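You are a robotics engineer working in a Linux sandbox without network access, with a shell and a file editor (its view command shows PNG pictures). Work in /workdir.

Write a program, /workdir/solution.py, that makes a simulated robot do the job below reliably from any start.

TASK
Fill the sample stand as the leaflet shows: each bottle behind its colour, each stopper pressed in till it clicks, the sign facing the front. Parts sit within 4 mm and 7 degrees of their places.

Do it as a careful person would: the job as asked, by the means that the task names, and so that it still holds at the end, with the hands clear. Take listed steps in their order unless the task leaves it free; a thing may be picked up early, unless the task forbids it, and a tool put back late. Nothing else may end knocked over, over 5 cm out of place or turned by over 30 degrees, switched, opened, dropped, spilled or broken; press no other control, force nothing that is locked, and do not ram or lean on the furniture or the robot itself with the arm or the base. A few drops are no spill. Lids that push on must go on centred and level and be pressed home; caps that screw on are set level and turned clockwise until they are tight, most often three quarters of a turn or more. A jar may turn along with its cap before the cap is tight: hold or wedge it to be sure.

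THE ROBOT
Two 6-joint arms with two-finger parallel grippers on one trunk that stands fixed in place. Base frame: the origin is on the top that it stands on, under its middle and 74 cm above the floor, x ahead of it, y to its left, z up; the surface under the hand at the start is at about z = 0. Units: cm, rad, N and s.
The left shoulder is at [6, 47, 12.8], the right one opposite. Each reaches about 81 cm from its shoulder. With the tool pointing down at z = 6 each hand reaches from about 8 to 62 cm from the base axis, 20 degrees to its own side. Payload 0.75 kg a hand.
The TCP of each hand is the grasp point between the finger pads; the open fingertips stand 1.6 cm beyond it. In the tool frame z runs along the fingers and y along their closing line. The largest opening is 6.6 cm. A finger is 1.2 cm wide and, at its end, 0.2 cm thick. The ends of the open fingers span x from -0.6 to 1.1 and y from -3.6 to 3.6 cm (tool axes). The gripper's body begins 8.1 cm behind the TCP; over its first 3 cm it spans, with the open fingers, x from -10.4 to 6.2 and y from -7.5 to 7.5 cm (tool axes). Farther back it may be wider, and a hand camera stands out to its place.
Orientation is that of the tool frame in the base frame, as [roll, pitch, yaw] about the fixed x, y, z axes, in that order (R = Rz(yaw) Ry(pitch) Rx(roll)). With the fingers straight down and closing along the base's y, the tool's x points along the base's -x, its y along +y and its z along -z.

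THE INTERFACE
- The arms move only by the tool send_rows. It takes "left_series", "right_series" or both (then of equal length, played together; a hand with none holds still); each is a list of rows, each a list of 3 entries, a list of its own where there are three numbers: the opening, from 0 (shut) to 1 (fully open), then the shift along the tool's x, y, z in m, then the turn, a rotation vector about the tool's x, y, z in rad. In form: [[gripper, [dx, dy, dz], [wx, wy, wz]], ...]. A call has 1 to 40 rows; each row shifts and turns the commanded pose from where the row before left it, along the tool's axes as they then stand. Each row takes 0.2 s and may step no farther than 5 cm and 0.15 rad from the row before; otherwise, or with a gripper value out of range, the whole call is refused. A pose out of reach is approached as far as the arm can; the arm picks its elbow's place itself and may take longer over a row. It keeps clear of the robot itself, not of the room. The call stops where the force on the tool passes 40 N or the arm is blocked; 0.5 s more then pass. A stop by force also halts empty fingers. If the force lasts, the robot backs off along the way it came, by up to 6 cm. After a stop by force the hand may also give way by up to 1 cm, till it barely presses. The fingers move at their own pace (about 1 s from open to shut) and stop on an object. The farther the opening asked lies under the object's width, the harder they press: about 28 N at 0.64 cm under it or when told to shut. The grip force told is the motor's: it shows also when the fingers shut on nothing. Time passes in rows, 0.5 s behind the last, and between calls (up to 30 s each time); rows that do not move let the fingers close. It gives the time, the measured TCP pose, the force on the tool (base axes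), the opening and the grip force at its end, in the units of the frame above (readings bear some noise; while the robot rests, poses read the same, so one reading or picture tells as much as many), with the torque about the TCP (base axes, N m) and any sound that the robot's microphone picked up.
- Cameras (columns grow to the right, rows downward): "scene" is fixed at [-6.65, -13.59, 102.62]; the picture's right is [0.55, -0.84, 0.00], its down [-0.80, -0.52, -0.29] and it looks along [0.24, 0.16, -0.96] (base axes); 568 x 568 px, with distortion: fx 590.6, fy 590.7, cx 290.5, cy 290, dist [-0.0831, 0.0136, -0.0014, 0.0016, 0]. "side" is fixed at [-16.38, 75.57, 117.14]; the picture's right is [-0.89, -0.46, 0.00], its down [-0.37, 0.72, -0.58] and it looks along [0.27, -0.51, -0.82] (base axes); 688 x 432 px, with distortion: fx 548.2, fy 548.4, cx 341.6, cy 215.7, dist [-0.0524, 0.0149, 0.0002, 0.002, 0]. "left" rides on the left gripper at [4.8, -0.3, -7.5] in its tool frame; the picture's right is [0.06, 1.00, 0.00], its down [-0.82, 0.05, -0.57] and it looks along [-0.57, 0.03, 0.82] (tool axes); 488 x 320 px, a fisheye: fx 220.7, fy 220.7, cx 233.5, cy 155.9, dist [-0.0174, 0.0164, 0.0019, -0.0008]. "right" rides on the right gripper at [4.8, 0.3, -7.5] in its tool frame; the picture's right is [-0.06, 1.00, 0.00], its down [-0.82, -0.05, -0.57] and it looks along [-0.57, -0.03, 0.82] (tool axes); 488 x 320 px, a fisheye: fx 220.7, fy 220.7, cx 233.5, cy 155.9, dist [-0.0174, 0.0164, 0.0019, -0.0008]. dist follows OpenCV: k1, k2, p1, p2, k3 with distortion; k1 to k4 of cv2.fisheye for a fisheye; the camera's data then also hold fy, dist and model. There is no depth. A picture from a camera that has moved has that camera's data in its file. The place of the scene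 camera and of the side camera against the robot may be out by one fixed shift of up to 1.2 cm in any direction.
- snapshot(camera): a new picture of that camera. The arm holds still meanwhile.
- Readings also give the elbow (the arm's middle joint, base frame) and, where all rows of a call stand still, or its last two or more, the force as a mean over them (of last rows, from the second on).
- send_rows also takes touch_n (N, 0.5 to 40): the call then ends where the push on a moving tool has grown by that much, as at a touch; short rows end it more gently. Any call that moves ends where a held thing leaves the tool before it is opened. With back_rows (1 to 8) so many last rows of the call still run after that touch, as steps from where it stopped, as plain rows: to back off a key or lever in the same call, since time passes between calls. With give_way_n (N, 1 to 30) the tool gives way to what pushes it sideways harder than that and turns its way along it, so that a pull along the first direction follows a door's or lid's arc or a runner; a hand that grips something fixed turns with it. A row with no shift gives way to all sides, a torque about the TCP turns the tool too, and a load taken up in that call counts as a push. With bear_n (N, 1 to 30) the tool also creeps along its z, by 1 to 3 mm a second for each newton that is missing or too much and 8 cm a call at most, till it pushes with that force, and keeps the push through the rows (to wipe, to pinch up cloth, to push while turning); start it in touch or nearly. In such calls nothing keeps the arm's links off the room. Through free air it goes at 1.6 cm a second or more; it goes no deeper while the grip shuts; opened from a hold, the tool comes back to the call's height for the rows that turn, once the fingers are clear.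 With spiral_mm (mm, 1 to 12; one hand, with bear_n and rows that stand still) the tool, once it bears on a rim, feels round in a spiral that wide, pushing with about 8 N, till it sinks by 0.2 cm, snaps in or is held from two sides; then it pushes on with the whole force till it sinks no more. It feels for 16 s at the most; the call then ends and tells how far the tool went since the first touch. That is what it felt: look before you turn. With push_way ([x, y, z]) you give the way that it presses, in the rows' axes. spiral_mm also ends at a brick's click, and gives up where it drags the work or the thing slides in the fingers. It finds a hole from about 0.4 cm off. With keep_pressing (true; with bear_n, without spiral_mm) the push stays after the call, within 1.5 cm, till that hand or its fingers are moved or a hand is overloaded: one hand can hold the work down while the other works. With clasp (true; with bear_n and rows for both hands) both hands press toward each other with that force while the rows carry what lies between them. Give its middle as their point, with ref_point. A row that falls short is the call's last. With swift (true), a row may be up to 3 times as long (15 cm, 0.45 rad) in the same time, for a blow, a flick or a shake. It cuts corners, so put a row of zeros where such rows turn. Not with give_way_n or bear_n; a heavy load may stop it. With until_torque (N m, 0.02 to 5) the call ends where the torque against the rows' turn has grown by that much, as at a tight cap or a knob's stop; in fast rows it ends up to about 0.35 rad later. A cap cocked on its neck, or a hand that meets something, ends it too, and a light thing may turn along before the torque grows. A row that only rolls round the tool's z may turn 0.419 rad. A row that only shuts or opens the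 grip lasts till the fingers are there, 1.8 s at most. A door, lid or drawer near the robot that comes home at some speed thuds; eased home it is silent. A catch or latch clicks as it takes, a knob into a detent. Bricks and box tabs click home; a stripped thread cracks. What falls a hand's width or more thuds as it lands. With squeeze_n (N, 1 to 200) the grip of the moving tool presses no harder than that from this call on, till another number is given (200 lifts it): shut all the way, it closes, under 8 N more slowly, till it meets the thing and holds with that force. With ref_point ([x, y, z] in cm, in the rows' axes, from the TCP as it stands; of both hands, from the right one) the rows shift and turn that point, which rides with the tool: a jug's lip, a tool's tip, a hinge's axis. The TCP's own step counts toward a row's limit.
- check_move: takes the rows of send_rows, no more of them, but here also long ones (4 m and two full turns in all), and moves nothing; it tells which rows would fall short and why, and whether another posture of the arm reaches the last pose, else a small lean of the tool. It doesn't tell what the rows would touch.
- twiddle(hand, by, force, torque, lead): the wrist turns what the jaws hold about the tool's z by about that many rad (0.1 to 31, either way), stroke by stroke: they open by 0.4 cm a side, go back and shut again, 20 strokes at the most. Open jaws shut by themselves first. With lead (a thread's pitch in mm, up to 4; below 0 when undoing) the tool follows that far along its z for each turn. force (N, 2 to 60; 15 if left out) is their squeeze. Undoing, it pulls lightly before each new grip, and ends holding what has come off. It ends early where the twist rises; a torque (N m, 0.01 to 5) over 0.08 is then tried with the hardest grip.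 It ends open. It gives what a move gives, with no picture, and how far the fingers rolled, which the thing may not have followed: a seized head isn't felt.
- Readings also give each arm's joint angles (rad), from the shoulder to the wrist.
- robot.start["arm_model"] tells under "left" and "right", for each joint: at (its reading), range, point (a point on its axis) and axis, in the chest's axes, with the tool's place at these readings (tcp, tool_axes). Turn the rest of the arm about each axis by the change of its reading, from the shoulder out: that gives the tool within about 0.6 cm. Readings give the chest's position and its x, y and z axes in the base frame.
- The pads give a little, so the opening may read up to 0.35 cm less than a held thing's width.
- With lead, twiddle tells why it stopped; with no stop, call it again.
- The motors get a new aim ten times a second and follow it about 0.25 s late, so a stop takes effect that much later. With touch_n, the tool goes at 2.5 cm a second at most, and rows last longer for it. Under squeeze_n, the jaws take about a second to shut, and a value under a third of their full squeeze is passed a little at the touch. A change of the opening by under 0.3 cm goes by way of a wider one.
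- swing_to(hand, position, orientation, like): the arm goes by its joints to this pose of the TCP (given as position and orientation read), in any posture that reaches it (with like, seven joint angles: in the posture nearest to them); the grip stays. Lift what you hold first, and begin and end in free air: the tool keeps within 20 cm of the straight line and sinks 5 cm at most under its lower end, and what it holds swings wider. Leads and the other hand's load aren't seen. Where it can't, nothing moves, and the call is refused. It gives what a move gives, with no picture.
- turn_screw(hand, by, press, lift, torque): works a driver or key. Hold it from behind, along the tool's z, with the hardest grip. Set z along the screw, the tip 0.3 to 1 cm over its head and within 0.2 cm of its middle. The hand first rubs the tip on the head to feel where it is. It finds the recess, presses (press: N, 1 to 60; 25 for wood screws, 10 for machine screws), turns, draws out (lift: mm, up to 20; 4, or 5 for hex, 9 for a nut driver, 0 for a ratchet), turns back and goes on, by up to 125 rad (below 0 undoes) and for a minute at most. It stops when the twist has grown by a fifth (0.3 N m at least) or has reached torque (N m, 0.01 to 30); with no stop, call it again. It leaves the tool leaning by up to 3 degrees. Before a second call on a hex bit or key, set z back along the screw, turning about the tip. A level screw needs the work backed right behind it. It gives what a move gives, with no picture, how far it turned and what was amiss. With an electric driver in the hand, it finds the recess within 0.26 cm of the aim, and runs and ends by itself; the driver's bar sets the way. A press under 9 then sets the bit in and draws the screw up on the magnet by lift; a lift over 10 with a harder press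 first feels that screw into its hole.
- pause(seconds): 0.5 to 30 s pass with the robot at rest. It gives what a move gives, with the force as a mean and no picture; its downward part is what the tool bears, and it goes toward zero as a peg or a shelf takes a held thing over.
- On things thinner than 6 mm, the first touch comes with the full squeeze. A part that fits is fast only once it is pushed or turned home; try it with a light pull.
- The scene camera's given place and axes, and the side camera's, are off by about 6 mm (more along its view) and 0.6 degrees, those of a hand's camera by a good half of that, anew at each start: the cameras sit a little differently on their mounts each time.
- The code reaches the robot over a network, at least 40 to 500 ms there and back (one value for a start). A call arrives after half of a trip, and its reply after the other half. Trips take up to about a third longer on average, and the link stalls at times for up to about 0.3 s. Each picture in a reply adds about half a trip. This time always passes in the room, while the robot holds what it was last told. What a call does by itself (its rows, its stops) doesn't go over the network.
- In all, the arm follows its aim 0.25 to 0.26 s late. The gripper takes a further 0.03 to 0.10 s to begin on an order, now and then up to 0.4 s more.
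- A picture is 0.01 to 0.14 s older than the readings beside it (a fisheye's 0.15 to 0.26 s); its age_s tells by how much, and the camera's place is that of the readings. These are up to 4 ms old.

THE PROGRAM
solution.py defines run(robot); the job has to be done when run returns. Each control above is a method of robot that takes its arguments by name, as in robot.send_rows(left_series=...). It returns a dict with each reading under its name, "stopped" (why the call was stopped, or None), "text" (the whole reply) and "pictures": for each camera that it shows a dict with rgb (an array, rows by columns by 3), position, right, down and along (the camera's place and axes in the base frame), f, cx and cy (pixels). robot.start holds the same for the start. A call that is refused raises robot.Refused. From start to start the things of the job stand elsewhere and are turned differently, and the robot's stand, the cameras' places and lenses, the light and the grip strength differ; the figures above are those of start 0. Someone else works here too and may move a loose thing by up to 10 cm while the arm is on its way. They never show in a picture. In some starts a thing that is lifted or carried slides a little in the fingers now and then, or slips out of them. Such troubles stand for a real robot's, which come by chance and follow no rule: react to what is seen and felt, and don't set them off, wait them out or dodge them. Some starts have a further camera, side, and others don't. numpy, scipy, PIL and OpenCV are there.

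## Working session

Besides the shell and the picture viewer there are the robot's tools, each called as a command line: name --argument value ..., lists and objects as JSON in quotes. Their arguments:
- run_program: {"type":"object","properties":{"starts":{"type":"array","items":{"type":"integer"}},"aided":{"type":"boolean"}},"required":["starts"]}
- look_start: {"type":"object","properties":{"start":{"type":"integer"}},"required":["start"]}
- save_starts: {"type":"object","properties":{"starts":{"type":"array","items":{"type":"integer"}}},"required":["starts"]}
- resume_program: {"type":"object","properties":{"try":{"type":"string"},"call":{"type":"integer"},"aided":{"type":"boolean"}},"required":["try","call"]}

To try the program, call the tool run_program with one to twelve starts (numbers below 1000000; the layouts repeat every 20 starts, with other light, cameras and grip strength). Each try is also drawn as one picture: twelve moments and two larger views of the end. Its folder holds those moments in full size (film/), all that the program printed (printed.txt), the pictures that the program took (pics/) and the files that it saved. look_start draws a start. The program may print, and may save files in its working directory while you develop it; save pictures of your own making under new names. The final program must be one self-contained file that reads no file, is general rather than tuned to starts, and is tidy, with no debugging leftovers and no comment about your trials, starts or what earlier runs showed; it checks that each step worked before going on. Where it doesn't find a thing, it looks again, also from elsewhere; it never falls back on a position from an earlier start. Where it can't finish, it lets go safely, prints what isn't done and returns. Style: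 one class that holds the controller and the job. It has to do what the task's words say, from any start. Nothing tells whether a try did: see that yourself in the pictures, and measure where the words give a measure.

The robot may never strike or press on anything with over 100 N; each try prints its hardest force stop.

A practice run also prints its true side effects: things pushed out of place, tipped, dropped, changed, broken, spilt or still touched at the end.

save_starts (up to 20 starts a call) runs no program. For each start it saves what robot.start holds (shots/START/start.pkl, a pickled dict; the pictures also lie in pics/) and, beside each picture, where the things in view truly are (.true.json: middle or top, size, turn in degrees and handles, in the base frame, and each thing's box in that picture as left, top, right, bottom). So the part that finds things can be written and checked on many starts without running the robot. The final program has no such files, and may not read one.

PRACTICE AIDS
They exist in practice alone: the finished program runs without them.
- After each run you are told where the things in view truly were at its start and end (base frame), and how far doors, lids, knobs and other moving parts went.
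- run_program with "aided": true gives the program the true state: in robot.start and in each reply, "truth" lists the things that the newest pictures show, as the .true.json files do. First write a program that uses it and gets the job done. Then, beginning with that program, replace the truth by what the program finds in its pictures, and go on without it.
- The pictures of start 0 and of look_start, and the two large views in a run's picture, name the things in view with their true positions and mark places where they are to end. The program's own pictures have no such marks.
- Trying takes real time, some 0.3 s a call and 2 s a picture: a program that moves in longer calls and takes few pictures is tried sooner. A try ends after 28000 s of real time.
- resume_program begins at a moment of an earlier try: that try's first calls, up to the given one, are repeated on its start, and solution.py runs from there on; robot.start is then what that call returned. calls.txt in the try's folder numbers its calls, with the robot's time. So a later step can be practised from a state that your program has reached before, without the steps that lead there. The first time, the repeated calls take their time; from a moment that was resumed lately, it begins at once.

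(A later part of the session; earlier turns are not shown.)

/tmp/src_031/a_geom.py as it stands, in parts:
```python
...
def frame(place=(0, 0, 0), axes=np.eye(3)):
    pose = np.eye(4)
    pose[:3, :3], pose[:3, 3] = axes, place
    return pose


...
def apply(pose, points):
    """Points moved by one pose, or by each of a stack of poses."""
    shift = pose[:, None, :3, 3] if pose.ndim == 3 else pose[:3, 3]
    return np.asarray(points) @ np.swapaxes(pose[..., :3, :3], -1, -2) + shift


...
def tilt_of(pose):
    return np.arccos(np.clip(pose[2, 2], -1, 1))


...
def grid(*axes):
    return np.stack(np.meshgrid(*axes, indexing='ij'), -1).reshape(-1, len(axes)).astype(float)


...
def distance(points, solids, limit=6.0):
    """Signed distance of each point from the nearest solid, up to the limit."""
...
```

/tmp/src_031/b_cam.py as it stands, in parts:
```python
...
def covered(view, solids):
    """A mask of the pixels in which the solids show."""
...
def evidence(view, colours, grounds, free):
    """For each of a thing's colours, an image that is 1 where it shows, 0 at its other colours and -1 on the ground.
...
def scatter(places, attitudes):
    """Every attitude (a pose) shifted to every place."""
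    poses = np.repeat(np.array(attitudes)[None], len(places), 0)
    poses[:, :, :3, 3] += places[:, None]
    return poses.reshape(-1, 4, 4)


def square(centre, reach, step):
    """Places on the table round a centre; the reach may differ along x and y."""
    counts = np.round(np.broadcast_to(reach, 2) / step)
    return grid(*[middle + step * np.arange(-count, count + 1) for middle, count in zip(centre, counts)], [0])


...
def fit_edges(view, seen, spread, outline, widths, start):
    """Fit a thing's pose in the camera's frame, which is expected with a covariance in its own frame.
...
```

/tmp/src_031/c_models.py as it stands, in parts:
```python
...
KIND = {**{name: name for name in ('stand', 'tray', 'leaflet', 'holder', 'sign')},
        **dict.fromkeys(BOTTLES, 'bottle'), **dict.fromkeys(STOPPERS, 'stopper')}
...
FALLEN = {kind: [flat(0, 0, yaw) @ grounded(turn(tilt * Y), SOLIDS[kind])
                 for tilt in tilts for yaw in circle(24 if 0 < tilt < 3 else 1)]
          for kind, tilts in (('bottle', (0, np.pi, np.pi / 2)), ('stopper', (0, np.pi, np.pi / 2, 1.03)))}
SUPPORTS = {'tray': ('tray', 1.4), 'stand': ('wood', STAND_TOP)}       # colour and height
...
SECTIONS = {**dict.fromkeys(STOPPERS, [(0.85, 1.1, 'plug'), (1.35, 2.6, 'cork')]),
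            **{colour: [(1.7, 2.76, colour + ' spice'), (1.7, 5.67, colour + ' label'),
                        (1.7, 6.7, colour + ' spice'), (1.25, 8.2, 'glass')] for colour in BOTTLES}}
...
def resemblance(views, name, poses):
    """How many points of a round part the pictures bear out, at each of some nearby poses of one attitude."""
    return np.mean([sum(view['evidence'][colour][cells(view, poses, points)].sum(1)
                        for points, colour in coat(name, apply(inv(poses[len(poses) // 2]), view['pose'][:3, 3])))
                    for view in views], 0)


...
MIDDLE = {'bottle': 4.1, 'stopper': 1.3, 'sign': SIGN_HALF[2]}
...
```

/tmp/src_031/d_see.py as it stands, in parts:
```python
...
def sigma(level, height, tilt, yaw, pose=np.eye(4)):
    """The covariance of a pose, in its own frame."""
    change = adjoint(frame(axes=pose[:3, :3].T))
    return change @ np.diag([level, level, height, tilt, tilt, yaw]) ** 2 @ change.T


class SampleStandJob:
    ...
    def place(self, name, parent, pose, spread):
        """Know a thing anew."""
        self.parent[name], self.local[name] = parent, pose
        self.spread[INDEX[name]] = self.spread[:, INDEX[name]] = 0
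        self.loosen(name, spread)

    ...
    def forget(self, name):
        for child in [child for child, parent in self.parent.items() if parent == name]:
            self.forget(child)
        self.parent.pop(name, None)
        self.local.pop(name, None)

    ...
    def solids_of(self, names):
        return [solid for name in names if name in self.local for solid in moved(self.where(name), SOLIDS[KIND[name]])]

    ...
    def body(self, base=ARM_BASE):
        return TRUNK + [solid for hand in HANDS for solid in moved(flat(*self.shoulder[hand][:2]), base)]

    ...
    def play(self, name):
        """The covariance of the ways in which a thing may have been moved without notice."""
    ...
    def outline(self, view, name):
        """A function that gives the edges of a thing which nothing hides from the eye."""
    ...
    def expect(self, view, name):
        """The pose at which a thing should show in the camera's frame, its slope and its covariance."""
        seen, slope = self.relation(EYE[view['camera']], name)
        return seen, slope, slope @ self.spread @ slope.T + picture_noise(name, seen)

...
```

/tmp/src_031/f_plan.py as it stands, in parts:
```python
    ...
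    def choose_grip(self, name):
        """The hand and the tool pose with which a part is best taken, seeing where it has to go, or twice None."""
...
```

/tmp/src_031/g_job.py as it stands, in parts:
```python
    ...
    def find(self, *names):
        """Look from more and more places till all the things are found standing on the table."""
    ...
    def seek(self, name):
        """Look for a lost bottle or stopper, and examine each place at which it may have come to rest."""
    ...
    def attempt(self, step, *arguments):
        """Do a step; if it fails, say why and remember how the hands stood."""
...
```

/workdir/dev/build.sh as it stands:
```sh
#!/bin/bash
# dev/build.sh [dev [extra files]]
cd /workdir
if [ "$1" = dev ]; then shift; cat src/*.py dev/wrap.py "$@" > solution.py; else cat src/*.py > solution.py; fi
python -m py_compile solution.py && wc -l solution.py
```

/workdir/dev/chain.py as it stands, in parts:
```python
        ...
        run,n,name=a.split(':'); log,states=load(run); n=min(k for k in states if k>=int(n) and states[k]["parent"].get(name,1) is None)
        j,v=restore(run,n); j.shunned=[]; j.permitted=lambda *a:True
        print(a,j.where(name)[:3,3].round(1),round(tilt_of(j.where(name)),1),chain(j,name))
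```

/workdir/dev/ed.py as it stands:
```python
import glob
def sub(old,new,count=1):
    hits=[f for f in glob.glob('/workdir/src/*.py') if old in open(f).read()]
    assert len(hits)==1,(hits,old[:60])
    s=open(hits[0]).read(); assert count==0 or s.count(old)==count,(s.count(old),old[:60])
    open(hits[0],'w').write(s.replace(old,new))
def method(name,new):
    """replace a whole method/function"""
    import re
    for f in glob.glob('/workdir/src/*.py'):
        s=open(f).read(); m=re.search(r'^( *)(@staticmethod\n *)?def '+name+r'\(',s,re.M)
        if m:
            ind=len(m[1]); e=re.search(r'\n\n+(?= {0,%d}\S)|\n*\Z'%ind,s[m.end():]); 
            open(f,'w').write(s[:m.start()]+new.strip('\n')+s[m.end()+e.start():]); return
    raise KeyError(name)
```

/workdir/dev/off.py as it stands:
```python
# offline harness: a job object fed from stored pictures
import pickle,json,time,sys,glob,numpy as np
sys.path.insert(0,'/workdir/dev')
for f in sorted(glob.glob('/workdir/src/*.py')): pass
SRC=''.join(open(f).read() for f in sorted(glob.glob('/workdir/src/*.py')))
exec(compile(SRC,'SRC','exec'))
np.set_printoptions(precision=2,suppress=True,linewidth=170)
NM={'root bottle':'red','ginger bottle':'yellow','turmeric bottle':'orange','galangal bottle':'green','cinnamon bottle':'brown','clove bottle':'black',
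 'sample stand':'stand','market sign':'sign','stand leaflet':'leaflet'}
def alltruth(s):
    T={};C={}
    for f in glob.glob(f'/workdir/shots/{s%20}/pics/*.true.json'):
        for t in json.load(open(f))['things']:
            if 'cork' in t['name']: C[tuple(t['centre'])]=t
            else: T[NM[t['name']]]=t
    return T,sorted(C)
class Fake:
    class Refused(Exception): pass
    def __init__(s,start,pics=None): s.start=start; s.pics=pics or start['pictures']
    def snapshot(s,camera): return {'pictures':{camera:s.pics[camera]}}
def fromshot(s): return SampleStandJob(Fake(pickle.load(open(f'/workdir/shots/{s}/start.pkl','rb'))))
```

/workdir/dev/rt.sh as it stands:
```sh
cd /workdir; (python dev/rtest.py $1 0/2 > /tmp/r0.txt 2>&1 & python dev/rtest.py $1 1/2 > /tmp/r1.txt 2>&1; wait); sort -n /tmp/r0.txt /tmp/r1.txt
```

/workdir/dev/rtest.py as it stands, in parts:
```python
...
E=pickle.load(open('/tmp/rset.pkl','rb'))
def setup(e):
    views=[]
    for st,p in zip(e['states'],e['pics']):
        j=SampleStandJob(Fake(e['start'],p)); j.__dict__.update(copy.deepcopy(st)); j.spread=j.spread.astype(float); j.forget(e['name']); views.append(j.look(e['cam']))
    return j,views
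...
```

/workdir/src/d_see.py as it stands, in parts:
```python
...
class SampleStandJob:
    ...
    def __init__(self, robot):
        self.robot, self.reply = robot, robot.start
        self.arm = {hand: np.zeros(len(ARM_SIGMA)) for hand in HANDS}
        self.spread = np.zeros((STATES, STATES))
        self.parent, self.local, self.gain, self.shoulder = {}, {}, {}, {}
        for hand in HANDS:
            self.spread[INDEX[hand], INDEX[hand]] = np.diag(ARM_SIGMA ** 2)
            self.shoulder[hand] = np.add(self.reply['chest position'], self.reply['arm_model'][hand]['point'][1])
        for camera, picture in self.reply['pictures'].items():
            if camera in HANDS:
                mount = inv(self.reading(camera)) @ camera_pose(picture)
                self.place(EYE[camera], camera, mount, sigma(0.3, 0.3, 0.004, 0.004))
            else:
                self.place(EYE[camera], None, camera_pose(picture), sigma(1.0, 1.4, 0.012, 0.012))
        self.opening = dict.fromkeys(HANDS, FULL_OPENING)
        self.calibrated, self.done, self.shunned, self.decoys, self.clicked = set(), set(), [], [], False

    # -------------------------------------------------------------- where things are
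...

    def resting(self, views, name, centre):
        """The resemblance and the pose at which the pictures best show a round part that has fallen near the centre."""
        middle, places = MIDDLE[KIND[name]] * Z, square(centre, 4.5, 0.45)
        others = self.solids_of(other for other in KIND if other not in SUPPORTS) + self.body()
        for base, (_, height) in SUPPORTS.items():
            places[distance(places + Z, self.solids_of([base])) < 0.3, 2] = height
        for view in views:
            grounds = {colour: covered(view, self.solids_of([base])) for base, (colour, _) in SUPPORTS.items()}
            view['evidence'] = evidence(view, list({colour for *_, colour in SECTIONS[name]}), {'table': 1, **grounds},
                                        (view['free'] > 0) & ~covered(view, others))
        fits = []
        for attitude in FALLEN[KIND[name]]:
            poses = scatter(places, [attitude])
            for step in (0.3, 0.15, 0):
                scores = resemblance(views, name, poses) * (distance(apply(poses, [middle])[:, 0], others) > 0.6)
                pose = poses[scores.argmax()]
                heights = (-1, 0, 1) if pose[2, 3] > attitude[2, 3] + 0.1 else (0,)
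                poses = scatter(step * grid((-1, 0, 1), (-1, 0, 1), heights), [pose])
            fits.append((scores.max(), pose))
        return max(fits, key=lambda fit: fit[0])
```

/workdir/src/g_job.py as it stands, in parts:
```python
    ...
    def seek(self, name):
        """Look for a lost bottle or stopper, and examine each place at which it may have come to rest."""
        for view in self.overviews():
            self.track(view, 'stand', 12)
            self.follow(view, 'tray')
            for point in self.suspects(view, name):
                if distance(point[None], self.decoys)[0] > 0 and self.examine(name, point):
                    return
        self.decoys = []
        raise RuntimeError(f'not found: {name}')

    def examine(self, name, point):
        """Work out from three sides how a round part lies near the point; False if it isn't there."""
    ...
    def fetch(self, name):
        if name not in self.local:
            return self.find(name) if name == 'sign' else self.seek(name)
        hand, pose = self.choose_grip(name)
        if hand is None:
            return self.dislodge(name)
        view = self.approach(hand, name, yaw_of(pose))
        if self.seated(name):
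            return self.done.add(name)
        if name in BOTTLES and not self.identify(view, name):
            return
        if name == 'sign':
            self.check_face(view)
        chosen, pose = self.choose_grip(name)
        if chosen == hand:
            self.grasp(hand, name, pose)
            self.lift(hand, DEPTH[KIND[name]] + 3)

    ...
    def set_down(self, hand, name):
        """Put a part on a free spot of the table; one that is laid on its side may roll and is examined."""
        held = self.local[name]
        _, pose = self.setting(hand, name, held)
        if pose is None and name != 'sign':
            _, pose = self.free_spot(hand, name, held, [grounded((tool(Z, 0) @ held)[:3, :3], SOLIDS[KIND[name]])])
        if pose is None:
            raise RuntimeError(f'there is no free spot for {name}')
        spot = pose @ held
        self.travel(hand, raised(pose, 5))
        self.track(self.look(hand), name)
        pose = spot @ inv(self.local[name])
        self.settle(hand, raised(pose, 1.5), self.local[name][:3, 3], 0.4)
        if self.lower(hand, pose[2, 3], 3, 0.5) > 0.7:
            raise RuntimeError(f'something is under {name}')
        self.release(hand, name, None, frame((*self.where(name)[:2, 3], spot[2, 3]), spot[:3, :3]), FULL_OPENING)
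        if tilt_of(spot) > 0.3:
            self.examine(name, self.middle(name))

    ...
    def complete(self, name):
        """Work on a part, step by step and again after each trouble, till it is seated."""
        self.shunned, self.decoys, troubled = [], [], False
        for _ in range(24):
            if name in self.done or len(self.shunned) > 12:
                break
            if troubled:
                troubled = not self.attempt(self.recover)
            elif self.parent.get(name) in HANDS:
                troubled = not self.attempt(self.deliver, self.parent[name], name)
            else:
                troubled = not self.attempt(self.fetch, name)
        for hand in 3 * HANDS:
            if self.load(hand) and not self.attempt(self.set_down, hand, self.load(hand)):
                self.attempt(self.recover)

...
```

```bash
cd /workdir; cat > /tmp/e.py <<'E'
exec(open('/workdir/dev/ed.py').read())
sub('''            fits.append((scores.max(), pose))
        return max(fits, key=lambda fit: fit[0])
''','''            fits.append((scores.max(), pose))
        fits.sort(key=lambda fit: -fit[0] - 6 * (tilt_of(fit[1]) < 0.3))
        rivals = [fit for k, fit in enumerate(fits) if all(abs(tilt_of(fit[1]) - tilt_of(other)) > 0.3
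                                                           for _, other in fits[:k])]
        return max(rivals, key=lambda fit: fit[0] + 6 * (tilt_of(fit[1]) < 0.3) + 0.35 * self.edges_at(views, name, fit[1]))

    def edges_at(self, views, name, pose):
        """How many of a part's edges the pictures show, if it is taken to be at the pose."""
        self.place(name, None, pose, sigma(0.15, 0.1, 0.05, 0.08, pose))
        count = 0
        for view in views:
            view['guess'], (seen, _, spread) = pose, self.expect(view, name)
            count += fit_edges(view, seen, spread, self.outline(view, name), (3, 2, 2), seen)[0]
        self.forget(name)
        return count
''')
E
python /tmp/e.py; python - <<'E'
exec(open('/workdir/dev/ed.py').read())
method('resting','''
    def resting(self, views, name, centre):
        """The resemblance and the pose at which the pictures best show a round part that has fallen near the centre."""
        middle, places = MIDDLE[KIND[name]] * Z, square(centre, 4.5, 0.45)
        others = self.solids_of(other for other in KIND if other not in SUPPORTS) + self.body()
        for base, (_, height) in SUPPORTS.items():
            places[distance(places + Z, self.solids_of([base])) < 0.3, 2] = height
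        for view in views:
            grounds = {colour: covered(view, self.solids_of([base])) for base, (colour, _) in SUPPORTS.items()}
            view['evidence'] = evidence(view, list({colour for *_, colour in SECTIONS[name]}), {'table': 1, **grounds},
                                        (view['free'] > 0) & ~covered(view, others))
        fits = {}
        for attitude in FALLEN[KIND[name]]:
            poses = scatter(places, [attitude])
            for step in (0.3, 0.15, 0):
                scores = resemblance(views, name, poses) * (distance(apply(poses, [middle])[:, 0], others) > 0.6)
                pose = poses[scores.argmax()]
                heights = (-1, 0, 1) if pose[2, 3] > attitude[2, 3] + 0.1 else (0,)
                poses = scatter(step * grid((-1, 0, 1), (-1, 0, 1), heights), [pose])
            fits.setdefault(round(tilt_of(pose), 1), []).append((scores.max(), pose))
        rivals = [max(alike, key=lambda fit: fit[0]) for alike in fits.values()]
        return max(rivals, key=lambda fit: fit[0] + 0.35 * self.support(views, name, fit[1]))
''')
method('edges_at','''
    def support(self, views, name, pose):
        """How many edges in the pictures speak for a pose of a lost part; an upright one has a head start."""
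        self.place(name, None, pose, sigma(0.15, 0.1, 0.05, 0.08, pose))
        count = 18 * (tilt_of(pose) < 0.3)
        for view in views:
            view['guess'], (seen, _, spread) = pose, self.expect(view, name)
            count += fit_edges(view, seen, spread, self.outline(view, name), (3, 2, 2), seen)[0]
        self.forget(name)
        return count
''')
sub('''        if tilt_of(spot) > 0.3:
            self.examine''','''        if tilt_of(spot) > 0.3 or self.shunned:
            self.examine''')
sub("one that is laid on its side may roll and is examined.","it is examined if it may roll or has given trouble.")
sub('''        if name not in self.local:
            return self.find(name) if name == 'sign' else self.seek(name)
        hand, pose = self.choose_grip(name)
''','''        if name not in self.local:
            return self.find(name) if name == 'sign' else self.seek(name)
        hand, pose = self.choose_grip(name)
''')
sub('''            if troubled:
                troubled = not self.attempt(self.recover)
''','''            if troubled:
                troubled = not self.attempt(self.recover)
                if not troubled and len(self.shunned) > 3 and name != 'sign' and self.parent.get(name, 'lost') is None:
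                    troubled = not self.attempt(self.examine, name, self.middle(name))
''')
E
dev/build.sh; bash dev/rt.sh stopper | grep -v "none.*False"; bash dev/rt.sh bottle | grep "BAD\|False" | grep -v "none.*False"
```

```text
1904 solution.py
  8 312/792  true  91 z1.4 got  90 z1.4 s 114 True err 0.05 0.11 2s
 25 313/529  true  91 z1.4 got  90 z1.3 s 128 True err 0.13 0.13 3s
 26 313/734  true   0 z1.3 got   0 z1.3 s 129 True err 0.12 0.09 3s
 27 313/779  true   0 z1.3 got   0 z1.3 s 101 True err 0.15 0.10 2s
 28 313/832  true  91 z1.3 got  90 z1.4 s 111 True err 0.13 0.15 3s
 29 314/206  true 180 z1.3 got 180 z1.3 s 105 True err 0.22 0.22 2s
 30 314/233  true  91 z1.4 got  90 z1.4 s  81 True err 0.21 0.16 3s
 31 314/311  true  91 z1.4 got  90 z1.4 s  82 True err 0.20 0.19 3s
 32 314/422  true 180 z1.3 got 180 z1.3 s 107 True err 0.16 0.17 3s
 33 314/448  true  91 z1.3 got  90 z1.4 s 104 True err 0.11 0.08 3s
 35 315/345  true   0 z1.3 got   0 z1.3 s  89 True err 0.11 0.12 3s
 36 315/389  true   0 z1.3 got   0 z1.3 s 105 True err 0.18 0.17 3s
 42 316/343  true  91 z1.4 got  90 z1.4 s 119 True err 0.07 0.11 3s
 43 316/349  true  91 z1.4 got  90 z1.4 s 118 True err 0.15 0.13 2s
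 44 316/361  none          got  59 z1.4 s  37 True BAD 3s
 45 316/432  true  91 z1.3 got  90 z1.4 s 102 True err 0.27 0.27 2s
 46 316/794  true  58 z1.3 got  59 z1.4 s  90 True err 0.17 0.13 3s
 47 316/800  true  58 z1.3 got  59 z1.4 s  89 True err 0.17 0.12 3s
 49 316/820  true  58 z1.3 got  59 z1.4 s  86 True err 0.17 0.14 3s
 54 316/1117 true  58 z1.3 got  59 z1.4 s  98 True err 0.15 0.14 3s
 55 316/1349 true  60 z1.3 got  59 z1.4 s  78 True err 0.25 0.28 3s
 56 316/1369 true  60 z1.3 got  59 z1.4 s  65 True err 0.24 0.22 3s
 57 316/1375 true  60 z1.3 got  59 z1.4 s  60 True err 0.19 0.20 2s
 58 316/1384 true  60 z1.3 got  59 z1.4 s  60 True err 0.48 0.56 3s
 62 317/306  true  46 z2.6 got   0 z2.2 s  79 True err 0.61 0.62 BAD 3s
 85 322/222  none          got   0 z1.3 s  -0 True 3s
 88 322/248  true   0 z2.0 got   0 z2.2 s  83 True err 0.32 0.33 3s
100 323/411  true   0 z3.1 got   0 z3.0 s  95 True err 0.32 0.29 3s
105 324/267  true   0 z5.3 got   0 z4.9 s  21 False err 0.53 0.53 3s
109 324/295  true   0 z5.3 got   0 z4.9 s  20 False err 0.57 0.57 BAD 3s
110 324/551  true   0 z5.3 got   0 z4.9 s  21 False err 0.57 0.57 2s
120 327/318  true  91 z1.4 got  90 z1.4 s 113 True err 0.06 0.06 3s
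121 327/324  true  91 z1.4 got  90 z1.4 s 117 True err 0.10 0.11 2s
122 327/336  true  91 z1.4 got  90 z1.4 s 102 True err 0.16 0.14 3s
123 327/360  true  91 z1.3 got  90 z1.4 s  97 True err 0.39 0.32 2s
```

```bash
cd /workdir; python - <<'E'
exec(open('/workdir/dev/ed.py').read())
sub("if pose[2, 3] > attitude[2, 3] + 0.1 else (0,)","if 0.1 < pose[2, 3] - attitude[2, 3] < 3 else (0,)")
E
cat > /tmp/b.py <<'E'
exec(open('/workdir/dev/rtest.py').read())
for i in (105,109,110):
    e=E[i]; j,views=setup(e); name=e['name']; t=e['t']; s,p=j.resting(views,name,e['c']); print(i,s,apply(p,1.3*Z)-t['centre'],tilt_of(p))
    for q in (p,frame(t['centre']-1.3*Z)):
        j.place(name,None,q,sigma(0.2,0.1,0.02,0.08,q)); g=[]
        for v in views:
            v['guess']=q; seen,_,sp=j.expect(v,name); r=fit_edges(v,seen,sp+j.play(name),j.outline(v,name),(6,4,3,2,2),seen); g.append((r[0],round(r[1],2)))
        print('   ',g)
E
python /tmp/b.py
```

```text
105 22.052488 [-0.26  0.05  0.05] 1.5707963267948966
    [(6, np.float64(0.15)), (9, np.float64(0.22)), (11, np.float64(0.28))]
    [(8, np.float64(0.2)), (11, np.float64(0.28)), (17, np.float64(0.42))]
109 12.269038 [-0.29 -0.02  0.  ] 0.0
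    [(7, np.float64(0.2)), (15, np.float64(0.43)), (18, np.float64(0.51))]
    [(11, np.float64(0.28)), (15, np.float64(0.38)), (18, np.float64(0.45))]
110 16.517159 [-0.72 -0.23  0.  ] 0.0
    [(0, 0.0), (7, np.float64(0.19)), (7, np.float64(0.19))]
    [(12, np.float64(0.31)), (6, np.float64(0.15)), (14, np.float64(0.35))]
```

```bash
cd /workdir; python - <<'E'
exec(open('/workdir/dev/ed.py').read())
sub("if 0.1 < pose[2, 3] - attitude[2, 3] < 3 else (0,)","if pose[2, 3] > attitude[2, 3] + 0.1 else (0,)")
sub('''        self.decoys = []
        raise RuntimeError(f'not found: {name}')
''','''        self.decoys = []
        self.missed.append(name)
        raise RuntimeError(f'not found: {name}')
''')
sub('''        self.calibrated, self.done, self.shunned, self.decoys, self.clicked = set(), set(), [], [], False
''','''        self.calibrated, self.done, self.clicked = set(), set(), False
        self.shunned, self.decoys, self.missed = [], [], []     # tool poses, places and parts that came to nothing
''')
sub("if name in self.done or len(self.shunned) > 12:","if name in self.done or len(self.shunned) > 12 or self.missed.count(name) > 1:")
E
sed -i 's/j,v=restore(run,n); j.shunned=\[\]/j,v=restore(run,n); j.shunned=[]/' dev/chain.py; dev/build.sh dev; awk 'length>120' src/*.py
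```

```text
1991 solution.py
        """The hand, its first pose and the shift with which a push, on a bottle's end, best brings a part into the open."""
```

run_program --starts '[428,429,430,431,432,433,434,435,436,437,438,439]' --aided true

```text
start 428: the program ran to its end; ended at 989 s after 480 calls; force stops 0; side effects: none; picture: runs/032_start428/film.png
truly, at the start (base frame, cm): sample stand middle [25.8, 5.8, 2.0], turned -97.0 degrees; root bottle middle [37.4, 54.3, 4.1], turned 17.0 degrees; ginger bottle middle [25.5, 53.8, 4.1], turned -6.0 degrees; turmeric bottle middle [28.1, 37.7, 4.1], turned -6.0 degrees; galangal bottle middle [8.8, 33.4, 4.1], turned 40.0 degrees; cinnamon bottle middle [18.3, 35.8, 4.1], turned -11.0 degrees; clove bottle middle [22.7, 43.5, 4.1], turned -84.0 degrees; market sign middle [37.0, -22.0, 7.7], turned -90.0 degrees; cork stopper middle [20.2, -16.5, 2.0], turned -90.0 degrees; cork stopper middle [25.8, -16.5, 2.0], turned -90.0 degrees; cork stopper middle [20.2, -22.0, 2.0], turned -90.0 degrees; cork stopper middle [25.8, -22.0, 2.0], turned -90.0 degrees; cork stopper middle [20.2, -27.5, 2.0], turned -90.0 degrees; cork stopper middle [25.8, -27.5, 2.0], turned -90.0 degrees; stand leaflet middle [51.5, 23.4, 13.3], turned -83.0 degrees
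truly, at the end (base frame, cm): sample stand middle [25.8, 5.9, 2.0], turned -97.0 degrees; root bottle middle [26.9, 18.7, 5.5], turned -51.0 degrees; ginger bottle middle [26.2, 13.7, 5.5], turned -103.0 degrees; turmeric bottle middle [25.5, 8.6, 5.5], turned -58.0 degrees; galangal bottle middle [24.9, 3.3, 5.5], turned 31.0 degrees; cinnamon bottle middle [24.2, -1.8, 5.5], turned -49.0 degrees; clove bottle middle [23.5, -7.0, 5.5], turned -85.0 degrees; market sign middle [29.3, 5.3, 9.3], turned -98.0 degrees; cork stopper middle [23.5, -7.0, 9.8], turned -98.0 degrees; cork stopper middle [24.2, -1.8, 9.8], turned -97.0 degrees; cork stopper middle [24.9, 3.3, 9.8], turned -83.0 degrees; cork stopper middle [25.5, 8.6, 9.8], turned -98.0 degrees; cork stopper middle [26.2, 13.7, 9.8], turned -112.0 degrees; cork stopper middle [26.9, 18.7, 9.8], turned 158.0 degrees
the stand is filled
troubles 0 pics 95 calls 481 real 1494 cpu 110

start 429: the program ran to its end; ended at 868 s after 421 calls; force stops 0; side effects: none; picture: runs/032_start429/film.png
truly, at the start (base frame, cm): sample stand middle [30.7, -11.7, 2.0], turned 144.0 degrees; root bottle middle [43.2, 27.8, 4.1], turned -21.0 degrees; ginger bottle middle [20.1, 37.3, 4.1], turned 37.0 degrees; turmeric bottle middle [33.5, 19.7, 4.1], turned -39.0 degrees; galangal bottle middle [15.7, 26.5, 4.1], turned 80.0 degrees; cinnamon bottle middle [37.3, 6.0, 4.1], turned -157.0 degrees; clove bottle middle [35.0, 32.8, 4.1], turned 4.0 degrees; market sign middle [42.0, -37.0, 7.7], turned -90.0 degrees; cork stopper middle [25.2, -31.5, 2.0], turned -90.0 degrees; cork stopper middle [30.8, -31.5, 2.0], turned -90.0 degrees; cork stopper middle [25.2, -37.0, 2.0], turned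 -90.0 degrees; cork stopper middle [30.8, -37.0, 2.0], turned -90.0 degrees; cork stopper middle [25.2, -42.5, 2.0], turned -90.0 degrees; cork stopper middle [30.8, -42.5, 2.0], turned -90.0 degrees; stand leaflet middle [59.4, -2.5, 13.3], turned -90.0 degrees
truly, at the end (base frame, cm): sample stand middle [30.7, -11.7, 2.0], turned 144.0 degrees; root bottle middle [41.6, -18.9, 5.5], turned 138.0 degrees; ginger bottle middle [37.4, -15.6, 5.5], turned -149.0 degrees; turmeric bottle middle [33.2, -12.7, 5.5], turned -89.0 degrees; galangal bottle middle [28.9, -9.6, 5.5], turned 58.0 degrees; cinnamon bottle middle [24.7, -6.6, 5.5], turned -165.0 degrees; clove bottle middle [20.4, -3.7, 5.5], turned -32.0 degrees; market sign middle [28.6, -14.6, 9.3], turned 144.0 degrees; cork stopper middle [20.4, -3.7, 9.8], turned -21.0 degrees; cork stopper middle [24.7, -6.6, 9.8], turned -51.0 degrees; cork stopper middle [28.9, -9.6, 9.8], turned -6.0 degrees; cork stopper middle [33.2, -12.7, 9.8], turned -51.0 degrees; cork stopper middle [37.4, -15.6, 9.8], turned -5.0 degrees; cork stopper middle [41.6, -18.9, 9.8], turned -141.0 degrees
the stand is filled
troubles 0 pics 90 calls 422 real 1270 cpu 78

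start 430: the program ran to its end; ended at 912 s after 421 calls; force stops 0; side effects: none; picture: runs/032_start430/film.png
truly, at the start (base frame, cm): sample stand middle [31.9, 17.4, 2.0], turned 19.0 degrees; root bottle middle [48.7, 56.2, 4.1], turned -47.0 degrees; ginger bottle middle [22.6, 52.0, 4.1], turned -1.0 degrees; turmeric bottle middle [26.0, 32.3, 4.1], turned -24.0 degrees; galangal bottle middle [42.4, 34.4, 4.1], turned -15.0 degrees; cinnamon bottle middle [35.1, 41.0, 4.1], turned -32.0 degrees; clove bottle middle [40.1, 50.8, 4.1], turned 27.0 degrees; market sign middle [47.0, -17.0, 7.7], turned -90.0 degrees; cork stopper middle [30.2, -11.5, 2.0], turned -90.0 degrees; cork stopper middle [35.8, -11.5, 2.0], turned -90.0 degrees; cork stopper middle [30.2, -17.0, 2.0], turned -90.0 degrees; cork stopper middle [35.8, -17.0, 2.0], turned -90.0 degrees; cork stopper middle [30.2, -22.5, 2.0], turned -90.0 degrees; cork stopper middle [35.8, -22.5, 2.0], turned -90.0 degrees; stand leaflet middle [64.5, 19.9, 13.3], turned -92.0 degrees
truly, at the end (base frame, cm): sample stand middle [31.9, 17.4, 2.0], turned 19.0 degrees; root bottle middle [19.7, 12.7, 5.5], turned -133.0 degrees; ginger bottle middle [24.7, 14.3, 5.5], turned -27.0 degrees; turmeric bottle middle [29.6, 16.0, 5.5], turned -5.0 degrees; galangal bottle middle [34.6, 17.6, 5.5], turned 3.0 degrees; cinnamon bottle middle [39.5, 19.3, 5.5], turned -28.0 degrees; clove bottle middle [44.5, 20.9, 5.5], turned 31.0 degrees; market sign middle [30.8, 20.8, 9.3], turned 19.0 degrees; cork stopper middle [44.5, 20.9, 9.8], turned -26.0 degrees; cork stopper middle [39.5, 19.3, 9.8], turned -26.0 degrees; cork stopper middle [34.6, 17.6, 9.8], turned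 -4.0 degrees; cork stopper middle [29.6, 16.0, 9.8], turned -20.0 degrees; cork stopper middle [24.7, 14.3, 9.8], turned 11.0 degrees; cork stopper middle [19.7, 12.7, 9.8], turned -26.0 degrees
the stand is filled
troubles 0 pics 96 calls 422 real 1378 cpu 96

start 431: the program ran to its end; ended at 745 s after 373 calls; force stops 0; side effects: none; picture: runs/032_start431/film.png
truly, at the start (base frame, cm): sample stand middle [30.1, 2.7, 2.0], turned -147.0 degrees; root bottle middle [52.4, 32.6, 4.1], turned -4.0 degrees; ginger bottle middle [21.1, 39.8, 4.1], turned 14.0 degrees; turmeric bottle middle [42.1, 25.7, 4.1], turned 66.0 degrees; galangal bottle middle [32.5, 33.7, 4.1], turned 57.0 degrees; cinnamon bottle middle [34.7, 24.7, 4.1], turned -130.0 degrees; clove bottle middle [46.4, 32.4, 4.1], turned 23.0 degrees; market sign middle [47.0, -32.0, 7.7], turned -90.0 degrees; cork stopper middle [30.2, -26.5, 2.0], turned -90.0 degrees; cork stopper middle [35.8, -26.5, 2.0], turned -90.0 degrees; cork stopper middle [30.2, -32.0, 2.0], turned -90.0 degrees; cork stopper middle [35.8, -32.0, 2.0], turned -90.0 degrees; cork stopper middle [30.2, -37.5, 2.0], turned -90.0 degrees; cork stopper middle [35.8, -37.5, 2.0], turned -90.0 degrees; stand leaflet middle [60.5, 0.0, 13.3], turned -90.0 degrees
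truly, at the end (base frame, cm): sample stand middle [30.1, 2.7, 2.0], turned -147.0 degrees; root bottle middle [40.7, 10.4, 5.5], turned -32.0 degrees; ginger bottle middle [36.3, 7.5, 5.5], turned 47.0 degrees; turmeric bottle middle [31.9, 4.7, 5.5], turned 62.0 degrees; galangal bottle middle [27.7, 1.8, 5.5], turned 89.0 degrees; cinnamon bottle middle [23.3, -1.0, 5.5], turned 143.0 degrees; clove bottle middle [19.0, -3.9, 5.5], turned -96.0 degrees; market sign middle [32.3, -0.4, 9.3], turned -147.0 degrees; cork stopper middle [19.0, -3.9, 9.8], turned -72.0 degrees; cork stopper middle [23.3, -1.0, 9.8], turned -73.0 degrees; cork stopper middle [27.7, 1.8, 9.8], turned -56.0 degrees; cork stopper middle [31.9, 4.7, 9.8], turned -26.0 degrees; cork stopper middle [36.3, 7.5, 9.8], turned -87.0 degrees; cork stopper middle [40.7, 10.4, 9.8], turned -87.0 degrees
the stand is filled
troubles 0 pics 89 calls 374 real 1136 cpu 68

start 432: the program ran to its end; ended at 973 s after 482 calls; force stops 0; side effects: none; picture: runs/032_start432/film.png
truly, at the start (base frame, cm): sample stand middle [35.4, 7.8, 2.0], turned 24.0 degrees; root bottle middle [52.8, 46.5, 4.1], turned 4.0 degrees; ginger bottle middle [18.6, 37.4, 4.1], turned -62.0 degrees; turmeric bottle middle [44.5, 27.7, 4.1], turned 12.0 degrees; galangal bottle middle [30.2, 39.8, 4.1], turned -23.0 degrees; cinnamon bottle middle [22.6, 28.6, 4.1], turned 2.0 degrees; clove bottle middle [33.5, 31.7, 4.1], turned 4.0 degrees; market sign middle [47.0, -27.0, 7.7], turned -90.0 degrees; cork stopper middle [30.2, -21.5, 2.0], turned -90.0 degrees; cork stopper middle [35.8, -21.5, 2.0], turned -90.0 degrees; cork stopper middle [30.2, -27.0, 2.0], turned -90.0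 degrees; cork stopper middle [35.8, -27.0, 2.0], turned -90.0 degrees; cork stopper middle [30.2, -32.5, 2.0], turned -90.0 degrees; cork stopper middle [35.8, -32.5, 2.0], turned -90.0 degrees; stand leaflet middle [66.6, 2.8, 13.3], turned -88.0 degrees
truly, at the end (base frame, cm): sample stand middle [35.4, 7.8, 2.0], turned 24.0 degrees; root bottle middle [23.9, 2.0, 5.5], turned -61.0 degrees; ginger bottle middle [28.6, 4.2, 5.5], turned -24.0 degrees; turmeric bottle middle [33.4, 6.1, 5.5], turned -83.0 degrees; galangal bottle middle [38.1, 8.3, 5.5], turned 2.0 degrees; cinnamon bottle middle [42.8, 10.3, 5.5], turned 56.0 degrees; clove bottle middle [47.6, 12.5, 5.5], turned 43.0 degrees; market sign middle [33.9, 11.1, 9.3], turned 24.0 degrees; cork stopper middle [47.6, 12.5, 9.8], turned 70.0 degrees; cork stopper middle [42.8, 10.3, 9.8], turned 54.0 degrees; cork stopper middle [38.2, 8.3, 9.8], turned -127.0 degrees; cork stopper middle [33.4, 6.1, 9.8], turned -127.0 degrees; cork stopper middle [28.6, 4.2, 9.8], turned -81.0 degrees; cork stopper middle [23.9, 2.0, 9.8], turned -81.0 degrees
the stand is filled
troubles 0 pics 103 calls 483 real 1449 cpu 105

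start 433: the program ran to its end; ended at 828 s after 474 calls; force stops 0; side effects: none; picture: runs/032_start433/film.png
truly, at the start (base frame, cm): sample stand middle [27.1, -2.0, 2.0], turned -96.0 degrees; root bottle middle [41.8, 34.8, 4.1], turned -6.0 degrees; ginger bottle middle [22.6, 36.7, 4.1], turned 176.0 degrees; turmeric bottle middle [27.2, 21.4, 4.1], turned 6.0 degrees; galangal bottle middle [16.3, 33.4, 4.1], turned -151.0 degrees; cinnamon bottle middle [15.7, 14.9, 4.1], turned -36.0 degrees; clove bottle middle [29.7, 30.3, 4.1], turned 5.0 degrees; market sign middle [37.0, -37.0, 7.7], turned -90.0 degrees; cork stopper middle [20.2, -31.5, 2.0], turned -90.0 degrees; cork stopper middle [25.8, -31.5, 2.0], turned -90.0 degrees; cork stopper middle [20.2, -37.0, 2.0], turned -90.0 degrees; cork stopper middle [25.8, -37.0, 2.0], turned -90.0 degrees; cork stopper middle [20.2, -42.5, 2.0], turned -90.0 degrees; cork stopper middle [25.8, -42.5, 2.0], turned -90.0 degrees; stand leaflet middle [52.0, 7.2, 13.3], turned -77.0 degrees
truly, at the end (base frame, cm): sample stand middle [27.1, -2.0, 2.0], turned -96.0 degrees; root bottle middle [27.9, 11.1, 5.5], turned 33.0 degrees; ginger bottle middle [27.2, 5.9, 5.5], turned 110.0 degrees; turmeric bottle middle [26.8, 0.7, 5.5], turned -15.0 degrees; galangal bottle middle [26.3, -4.5, 5.5], turned 174.0 degrees; cinnamon bottle middle [25.7, -9.6, 5.5], turned -27.0 degrees; clove bottle middle [25.3, -14.8, 5.5], turned 7.0 degrees; market sign middle [30.7, -2.3, 9.3], turned -96.0 degrees; cork stopper middle [25.3, -14.8, 9.8], turned -81.0 degrees; cork stopper middle [25.7, -9.6, 9.8], turned -111.0 degrees; cork stopper middle [26.3, -4.5, 9.8], turned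 -51.0 degrees; cork stopper middle [26.8, 0.7, 9.8], turned -81.0 degrees; cork stopper middle [27.2, 5.9, 9.8], turned 144.0 degrees; cork stopper middle [27.9, 11.1, 9.8], turned 24.0 degrees
the stand is filled
troubles 0 pics 84 calls 475 real 1247 cpu 74

start 434: the program ran to its end; ended at 901 s after 425 calls; force stops 0; side effects: none; picture: runs/032_start434/film.png
truly, at the start (base frame, cm): sample stand middle [35.1, 9.6, 2.0], turned -105.0 degrees; root bottle middle [38.5, 56.1, 4.1], turned -3.0 degrees; ginger bottle middle [27.6, 51.5, 4.1], turned 22.0 degrees; turmeric bottle middle [37.9, 35.3, 4.1], turned -36.0 degrees; galangal bottle middle [35.1, 47.0, 4.1], turned -29.0 degrees; cinnamon bottle middle [25.4, 32.2, 4.1], turned -68.0 degrees; clove bottle middle [46.6, 46.0, 4.1], turned 90.0 degrees; market sign middle [47.0, -22.0, 7.7], turned -90.0 degrees; cork stopper middle [30.2, -16.5, 2.0], turned -90.0 degrees; cork stopper middle [35.8, -16.5, 2.0], turned -90.0 degrees; cork stopper middle [30.2, -22.0, 2.0], turned -90.0 degrees; cork stopper middle [35.8, -22.0, 2.0], turned -90.0 degrees; cork stopper middle [30.2, -27.5, 2.0], turned -90.0 degrees; cork stopper middle [35.8, -27.5, 2.0], turned -90.0 degrees; stand leaflet middle [61.2, 21.8, 13.3], turned -86.0 degrees
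truly, at the end (base frame, cm): sample stand middle [35.1, 9.6, 2.0], turned -105.0 degrees; root bottle middle [37.8, 22.3, 5.5], turned -48.0 degrees; ginger bottle middle [36.5, 17.4, 5.5], turned -83.0 degrees; turmeric bottle middle [35.2, 12.2, 5.5], turned -111.0 degrees; galangal bottle middle [33.9, 7.2, 5.5], turned -120.0 degrees; cinnamon bottle middle [32.6, 2.2, 5.5], turned -113.0 degrees; clove bottle middle [31.2, -2.7, 5.5], turned -16.0 degrees; market sign middle [38.6, 8.7, 9.3], turned -105.0 degrees; cork stopper middle [31.2, -2.7, 9.8], turned -75.0 degrees; cork stopper middle [32.6, 2.2, 9.8], turned -74.0 degrees; cork stopper middle [33.9, 7.2, 9.8], turned -106.0 degrees; cork stopper middle [35.2, 12.2, 9.8], turned -127.0 degrees; cork stopper middle [36.5, 17.4, 9.8], turned -97.0 degrees; cork stopper middle [37.8, 22.3, 9.8], turned -97.0 degrees
the stand is filled
troubles 0 pics 99 calls 426 real 1361 cpu 77

start 435: the program ran to its end; ended at 889 s after 438 calls; force stops 0; side effects: none; picture: runs/032_start435/film.png
truly, at the start (base frame, cm): sample stand middle [29.9, 17.1, 2.0], turned -133.0 degrees; root bottle middle [51.3, 53.5, 4.1], turned 7.0 degrees; ginger bottle middle [24.8, 51.9, 4.1], turned 25.0 degrees; turmeric bottle middle [46.2, 38.3, 4.1], turned 8.0 degrees; galangal bottle middle [22.4, 44.8, 4.1], turned 17.0 degrees; cinnamon bottle middle [30.1, 40.4, 4.1], turned -9.0 degrees; clove bottle middle [33.5, 50.0, 4.1], turned 40.0 degrees; market sign middle [47.0, -17.0, 7.7], turned -90.0 degrees; cork stopper middle [30.2, -11.5, 2.0], turned -90.0 degrees; cork stopper middle [35.8, -11.5, 2.0], turned -90.0 degrees; cork stopper middle [30.2, -17.0, 2.0], turned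 -90.0 degrees; cork stopper middle [35.8, -17.0, 2.0], turned -90.0 degrees; cork stopper middle [30.2, -22.5, 2.0], turned -90.0 degrees; cork stopper middle [35.8, -22.5, 2.0], turned -90.0 degrees; stand leaflet middle [63.0, 23.5, 13.3], turned -97.0 degrees
truly, at the end (base frame, cm): sample stand middle [29.9, 17.1, 2.0], turned -133.0 degrees; root bottle middle [38.4, 26.9, 5.5], turned -36.0 degrees; ginger bottle middle [34.9, 23.1, 5.5], turned 27.0 degrees; turmeric bottle middle [31.3, 19.3, 5.5], turned -95.0 degrees; galangal bottle middle [27.7, 15.5, 5.5], turned -87.0 degrees; cinnamon bottle middle [24.2, 11.8, 5.5], turned -112.0 degrees; clove bottle middle [20.6, 8.0, 5.5], turned -79.0 degrees; market sign middle [32.6, 14.7, 9.3], turned -133.0 degrees; cork stopper middle [20.6, 8.0, 9.8], turned -73.0 degrees; cork stopper middle [24.2, 11.8, 9.8], turned -41.0 degrees; cork stopper middle [27.7, 15.5, 9.8], turned -58.0 degrees; cork stopper middle [31.3, 19.3, 9.8], turned -51.0 degrees; cork stopper middle [34.9, 23.1, 9.8], turned -130.0 degrees; cork stopper middle [38.4, 26.9, 9.8], turned 39.0 degrees
the stand is filled
troubles 1 pics 95 calls 439 real 1274 cpu 87

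start 436: the program ran to its end; ended at 777 s after 439 calls; force stops 0; side effects: none; picture: runs/032_start436/film.png
truly, at the start (base frame, cm): sample stand middle [30.7, -0.6, 2.0], turned -85.0 degrees; root bottle middle [38.1, 43.3, 4.1], turned -34.0 degrees; ginger bottle middle [31.6, 39.3, 4.1], turned -19.0 degrees; turmeric bottle middle [29.9, 25.5, 4.1], turned 30.0 degrees; galangal bottle middle [15.5, 31.7, 4.1], turned -151.0 degrees; cinnamon bottle middle [8.9, 11.8, 4.1], turned -13.0 degrees; clove bottle middle [37.9, 28.2, 4.1], turned 176.0 degrees; market sign middle [37.0, -32.0, 7.7], turned -90.0 degrees; cork stopper middle [20.2, -26.5, 2.0], turned -90.0 degrees; cork stopper middle [25.8, -26.5, 2.0], turned -90.0 degrees; cork stopper middle [20.2, -32.0, 2.0], turned -90.0 degrees; cork stopper middle [25.8, -32.0, 2.0], turned -90.0 degrees; cork stopper middle [20.2, -37.5, 2.0], turned -90.0 degrees; cork stopper middle [25.8, -37.5, 2.0], turned -90.0 degrees; stand leaflet middle [54.2, 8.8, 13.3], turned -81.0 degrees
truly, at the end (base frame, cm): sample stand middle [30.7, -0.6, 2.0], turned -85.0 degrees; root bottle middle [28.9, 12.3, 5.5], turned -89.0 degrees; ginger bottle middle [29.4, 7.2, 5.5], turned -73.0 degrees; turmeric bottle middle [29.9, 1.9, 5.5], turned -6.0 degrees; galangal bottle middle [30.4, -3.2, 5.5], turned 107.0 degrees; cinnamon bottle middle [30.8, -8.4, 5.5], turned -24.0 degrees; clove bottle middle [31.4, -13.5, 5.5], turned 133.0 degrees; market sign middle [34.3, -0.2, 9.3], turned -84.0 degrees; cork stopper middle [31.4, -13.5, 9.8], turned -86.0 degrees; cork stopper middle [30.8, -8.4, 9.8], turned -85.0 degrees; cork stopper middle [30.4, -3.2, 9.8],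 turned -70.0 degrees; cork stopper middle [29.9, 1.9, 9.8], turned -85.0 degrees; cork stopper middle [29.4, 7.2, 9.8], turned -145.0 degrees; cork stopper middle [28.9, 12.3, 9.8], turned 4.0 degrees
the stand is filled
troubles 0 pics 92 calls 440 real 1179 cpu 77

start 437: the program ran to its end; ended at 3145 s after 1224 calls; force stops 0; side effects: none; picture: runs/032_start437/film.png
truly, at the start (base frame, cm): sample stand middle [35.6, 4.4, 2.0], turned -111.0 degrees; root bottle middle [50.3, 49.7, 4.1], turned -14.0 degrees; ginger bottle middle [19.7, 42.0, 4.1], turned -32.0 degrees; turmeric bottle middle [33.5, 25.5, 4.1], turned 8.0 degrees; galangal bottle middle [35.4, 32.0, 4.1], turned 4.0 degrees; cinnamon bottle middle [19.0, 27.0, 4.1], turned 153.0 degrees; clove bottle middle [41.9, 36.5, 4.1], turned 108.0 degrees; market sign middle [47.0, -27.0, 7.7], turned -90.0 degrees; cork stopper middle [30.2, -21.5, 2.0], turned -90.0 degrees; cork stopper middle [35.8, -21.5, 2.0], turned -90.0 degrees; cork stopper middle [30.2, -27.0, 2.0], turned -90.0 degrees; cork stopper middle [35.8, -27.0, 2.0], turned -90.0 degrees; cork stopper middle [30.2, -32.5, 2.0], turned -90.0 degrees; cork stopper middle [35.8, -32.5, 2.0], turned -90.0 degrees; stand leaflet middle [62.9, 20.6, 13.3], turned -102.0 degrees
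truly, at the end (base frame, cm): sample stand middle [35.6, 4.4, 2.0], turned -111.0 degrees; root bottle middle [39.7, 16.7, 5.5], turned -51.0 degrees; ginger bottle middle [37.8, 11.8, 5.5], turned -113.0 degrees; turmeric bottle middle [36.0, 7.1, 5.5], turned -14.0 degrees; galangal bottle middle [34.1, 2.2, 5.5], turned -78.0 degrees; cinnamon bottle middle [32.2, -2.5, 5.5], turned 101.0 degrees; clove bottle middle [30.3, -7.4, 5.5], turned 64.0 degrees; market sign middle [38.9, 3.1, 9.3], turned -111.0 degrees; cork stopper middle [34.1, 2.2, 9.8], turned -51.0 degrees; cork stopper middle [30.3, -7.4, 9.8], turned -112.0 degrees; cork stopper middle [36.0, 7.1, 9.8], turned -37.0 degrees; cork stopper middle [32.2, -2.5, 9.8], turned -97.0 degrees; cork stopper middle [37.8, 11.8, 9.8], turned -74.0 degrees; cork stopper middle [39.7, 16.7, 9.8], turned -164.0 degrees
the stand is filled
troubles 26 pics 407 calls 1225 real 3540 cpu 365

start 438: the program ran to its end; ended at 778 s after 380 calls; force stops 0; side effects: none; picture: runs/032_start438/film.png
truly, at the start (base frame, cm): sample stand middle [26.0, 8.4, 2.0], turned 89.0 degrees; root bottle middle [41.9, 34.2, 4.1], turned 24.0 degrees; ginger bottle middle [25.1, 45.5, 4.1], turned -30.0 degrees; turmeric bottle middle [32.1, 29.1, 4.1], turned -36.0 degrees; galangal bottle middle [18.3, 36.3, 4.1], turned -5.0 degrees; cinnamon bottle middle [38.4, 24.7, 4.1], turned 41.0 degrees; clove bottle middle [34.8, 39.3, 4.1], turned 12.0 degrees; market sign middle [42.0, -27.0, 7.7], turned -90.0 degrees; cork stopper middle [25.2, -21.5, 2.0], turned -90.0 degrees; cork stopper middle [30.8, -21.5, 2.0], turned -90.0 degrees; cork stopper middle [25.2, -27.0, 2.0],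 turned -90.0 degrees; cork stopper middle [30.8, -27.0, 2.0], turned -90.0 degrees; cork stopper middle [25.2, -32.5, 2.0], turned -90.0 degrees; cork stopper middle [30.8, -32.5, 2.0], turned -90.0 degrees; stand leaflet middle [60.1, 8.6, 13.3], turned -85.0 degrees
truly, at the end (base frame, cm): sample stand middle [26.0, 8.4, 2.0], turned 89.0 degrees; root bottle middle [26.5, -4.6, 5.5], turned -40.0 degrees; ginger bottle middle [26.6, 0.6, 5.5], turned -105.0 degrees; turmeric bottle middle [26.7, 5.7, 5.5], turned -67.0 degrees; galangal bottle middle [26.6, 11.0, 5.5], turned -36.0 degrees; cinnamon bottle middle [26.8, 16.2, 5.5], turned 9.0 degrees; clove bottle middle [26.9, 21.3, 5.5], turned -50.0 degrees; market sign middle [22.4, 8.5, 9.3], turned 89.0 degrees; cork stopper middle [26.9, 21.3, 9.8], turned 133.0 degrees; cork stopper middle [26.8, 16.2, 9.8], turned -17.0 degrees; cork stopper middle [26.6, 11.0, 9.8], turned -31.0 degrees; cork stopper middle [26.7, 5.7, 9.8], turned -77.0 degrees; cork stopper middle [26.6, 0.6, 9.8], turned -46.0 degrees; cork stopper middle [26.5, -4.6, 9.8], turned -92.0 degrees
the stand is filled
troubles 0 pics 83 calls 381 real 1186 cpu 81

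start 439: the program ran to its end; ended at 924 s after 490 calls; force stops 0; side effects: none; picture: runs/032_start439/film.png
truly, at the start (base frame, cm): sample stand middle [24.6, -3.3, 2.0], turned -99.0 degrees; root bottle middle [30.5, 38.9, 4.1], turned -86.0 degrees; ginger bottle middle [11.3, 29.7, 4.1], turned -14.0 degrees; turmeric bottle middle [29.2, 22.2, 4.1], turned 21.0 degrees; galangal bottle middle [22.3, 34.6, 4.1], turned 102.0 degrees; cinnamon bottle middle [22.4, 24.0, 4.1], turned 134.0 degrees; clove bottle middle [36.7, 30.9, 4.1], turned -22.0 degrees; market sign middle [37.0, -32.0, 7.7], turned -90.0 degrees; cork stopper middle [20.2, -26.5, 2.0], turned -90.0 degrees; cork stopper middle [25.8, -26.5, 2.0], turned -90.0 degrees; cork stopper middle [20.2, -32.0, 2.0], turned -90.0 degrees; cork stopper middle [25.8, -32.0, 2.0], turned -90.0 degrees; cork stopper middle [20.2, -37.5, 2.0], turned -90.0 degrees; cork stopper middle [25.8, -37.5, 2.0], turned -90.0 degrees; stand leaflet middle [47.8, 5.1, 13.3], turned -92.0 degrees
truly, at the end (base frame, cm): sample stand middle [24.6, -3.3, 2.0], turned -99.0 degrees; root bottle middle [26.0, 9.8, 5.5], turned -144.0 degrees; ginger bottle middle [25.1, 4.5, 5.5], turned -23.0 degrees; turmeric bottle middle [24.4, -0.6, 5.5], turned -25.0 degrees; galangal bottle middle [23.6, -5.7, 5.5], turned 48.0 degrees; cinnamon bottle middle [22.9, -10.8, 5.5], turned 52.0 degrees; clove bottle middle [22.1, -15.9, 5.5], turned -87.0 degrees; market sign middle [28.2, -3.8, 9.3], turned -98.0 degrees; cork stopper middle [22.1, -15.9, 9.8], turned -84.0 degrees; cork stopper middle [22.9, -10.8, 9.8], turned -99.0 degrees; cork stopper middle [23.6, -5.7, 9.8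], turned -69.0 degrees; cork stopper middle [24.4, -0.7, 9.8], turned -85.0 degrees; cork stopper middle [25.1, 4.5, 9.8], turned 156.0 degrees; cork stopper middle [26.0, 9.8, 9.8], turned -69.0 degrees
the stand is filled
troubles 0 pics 111 calls 491 real 1392 cpu 100
```

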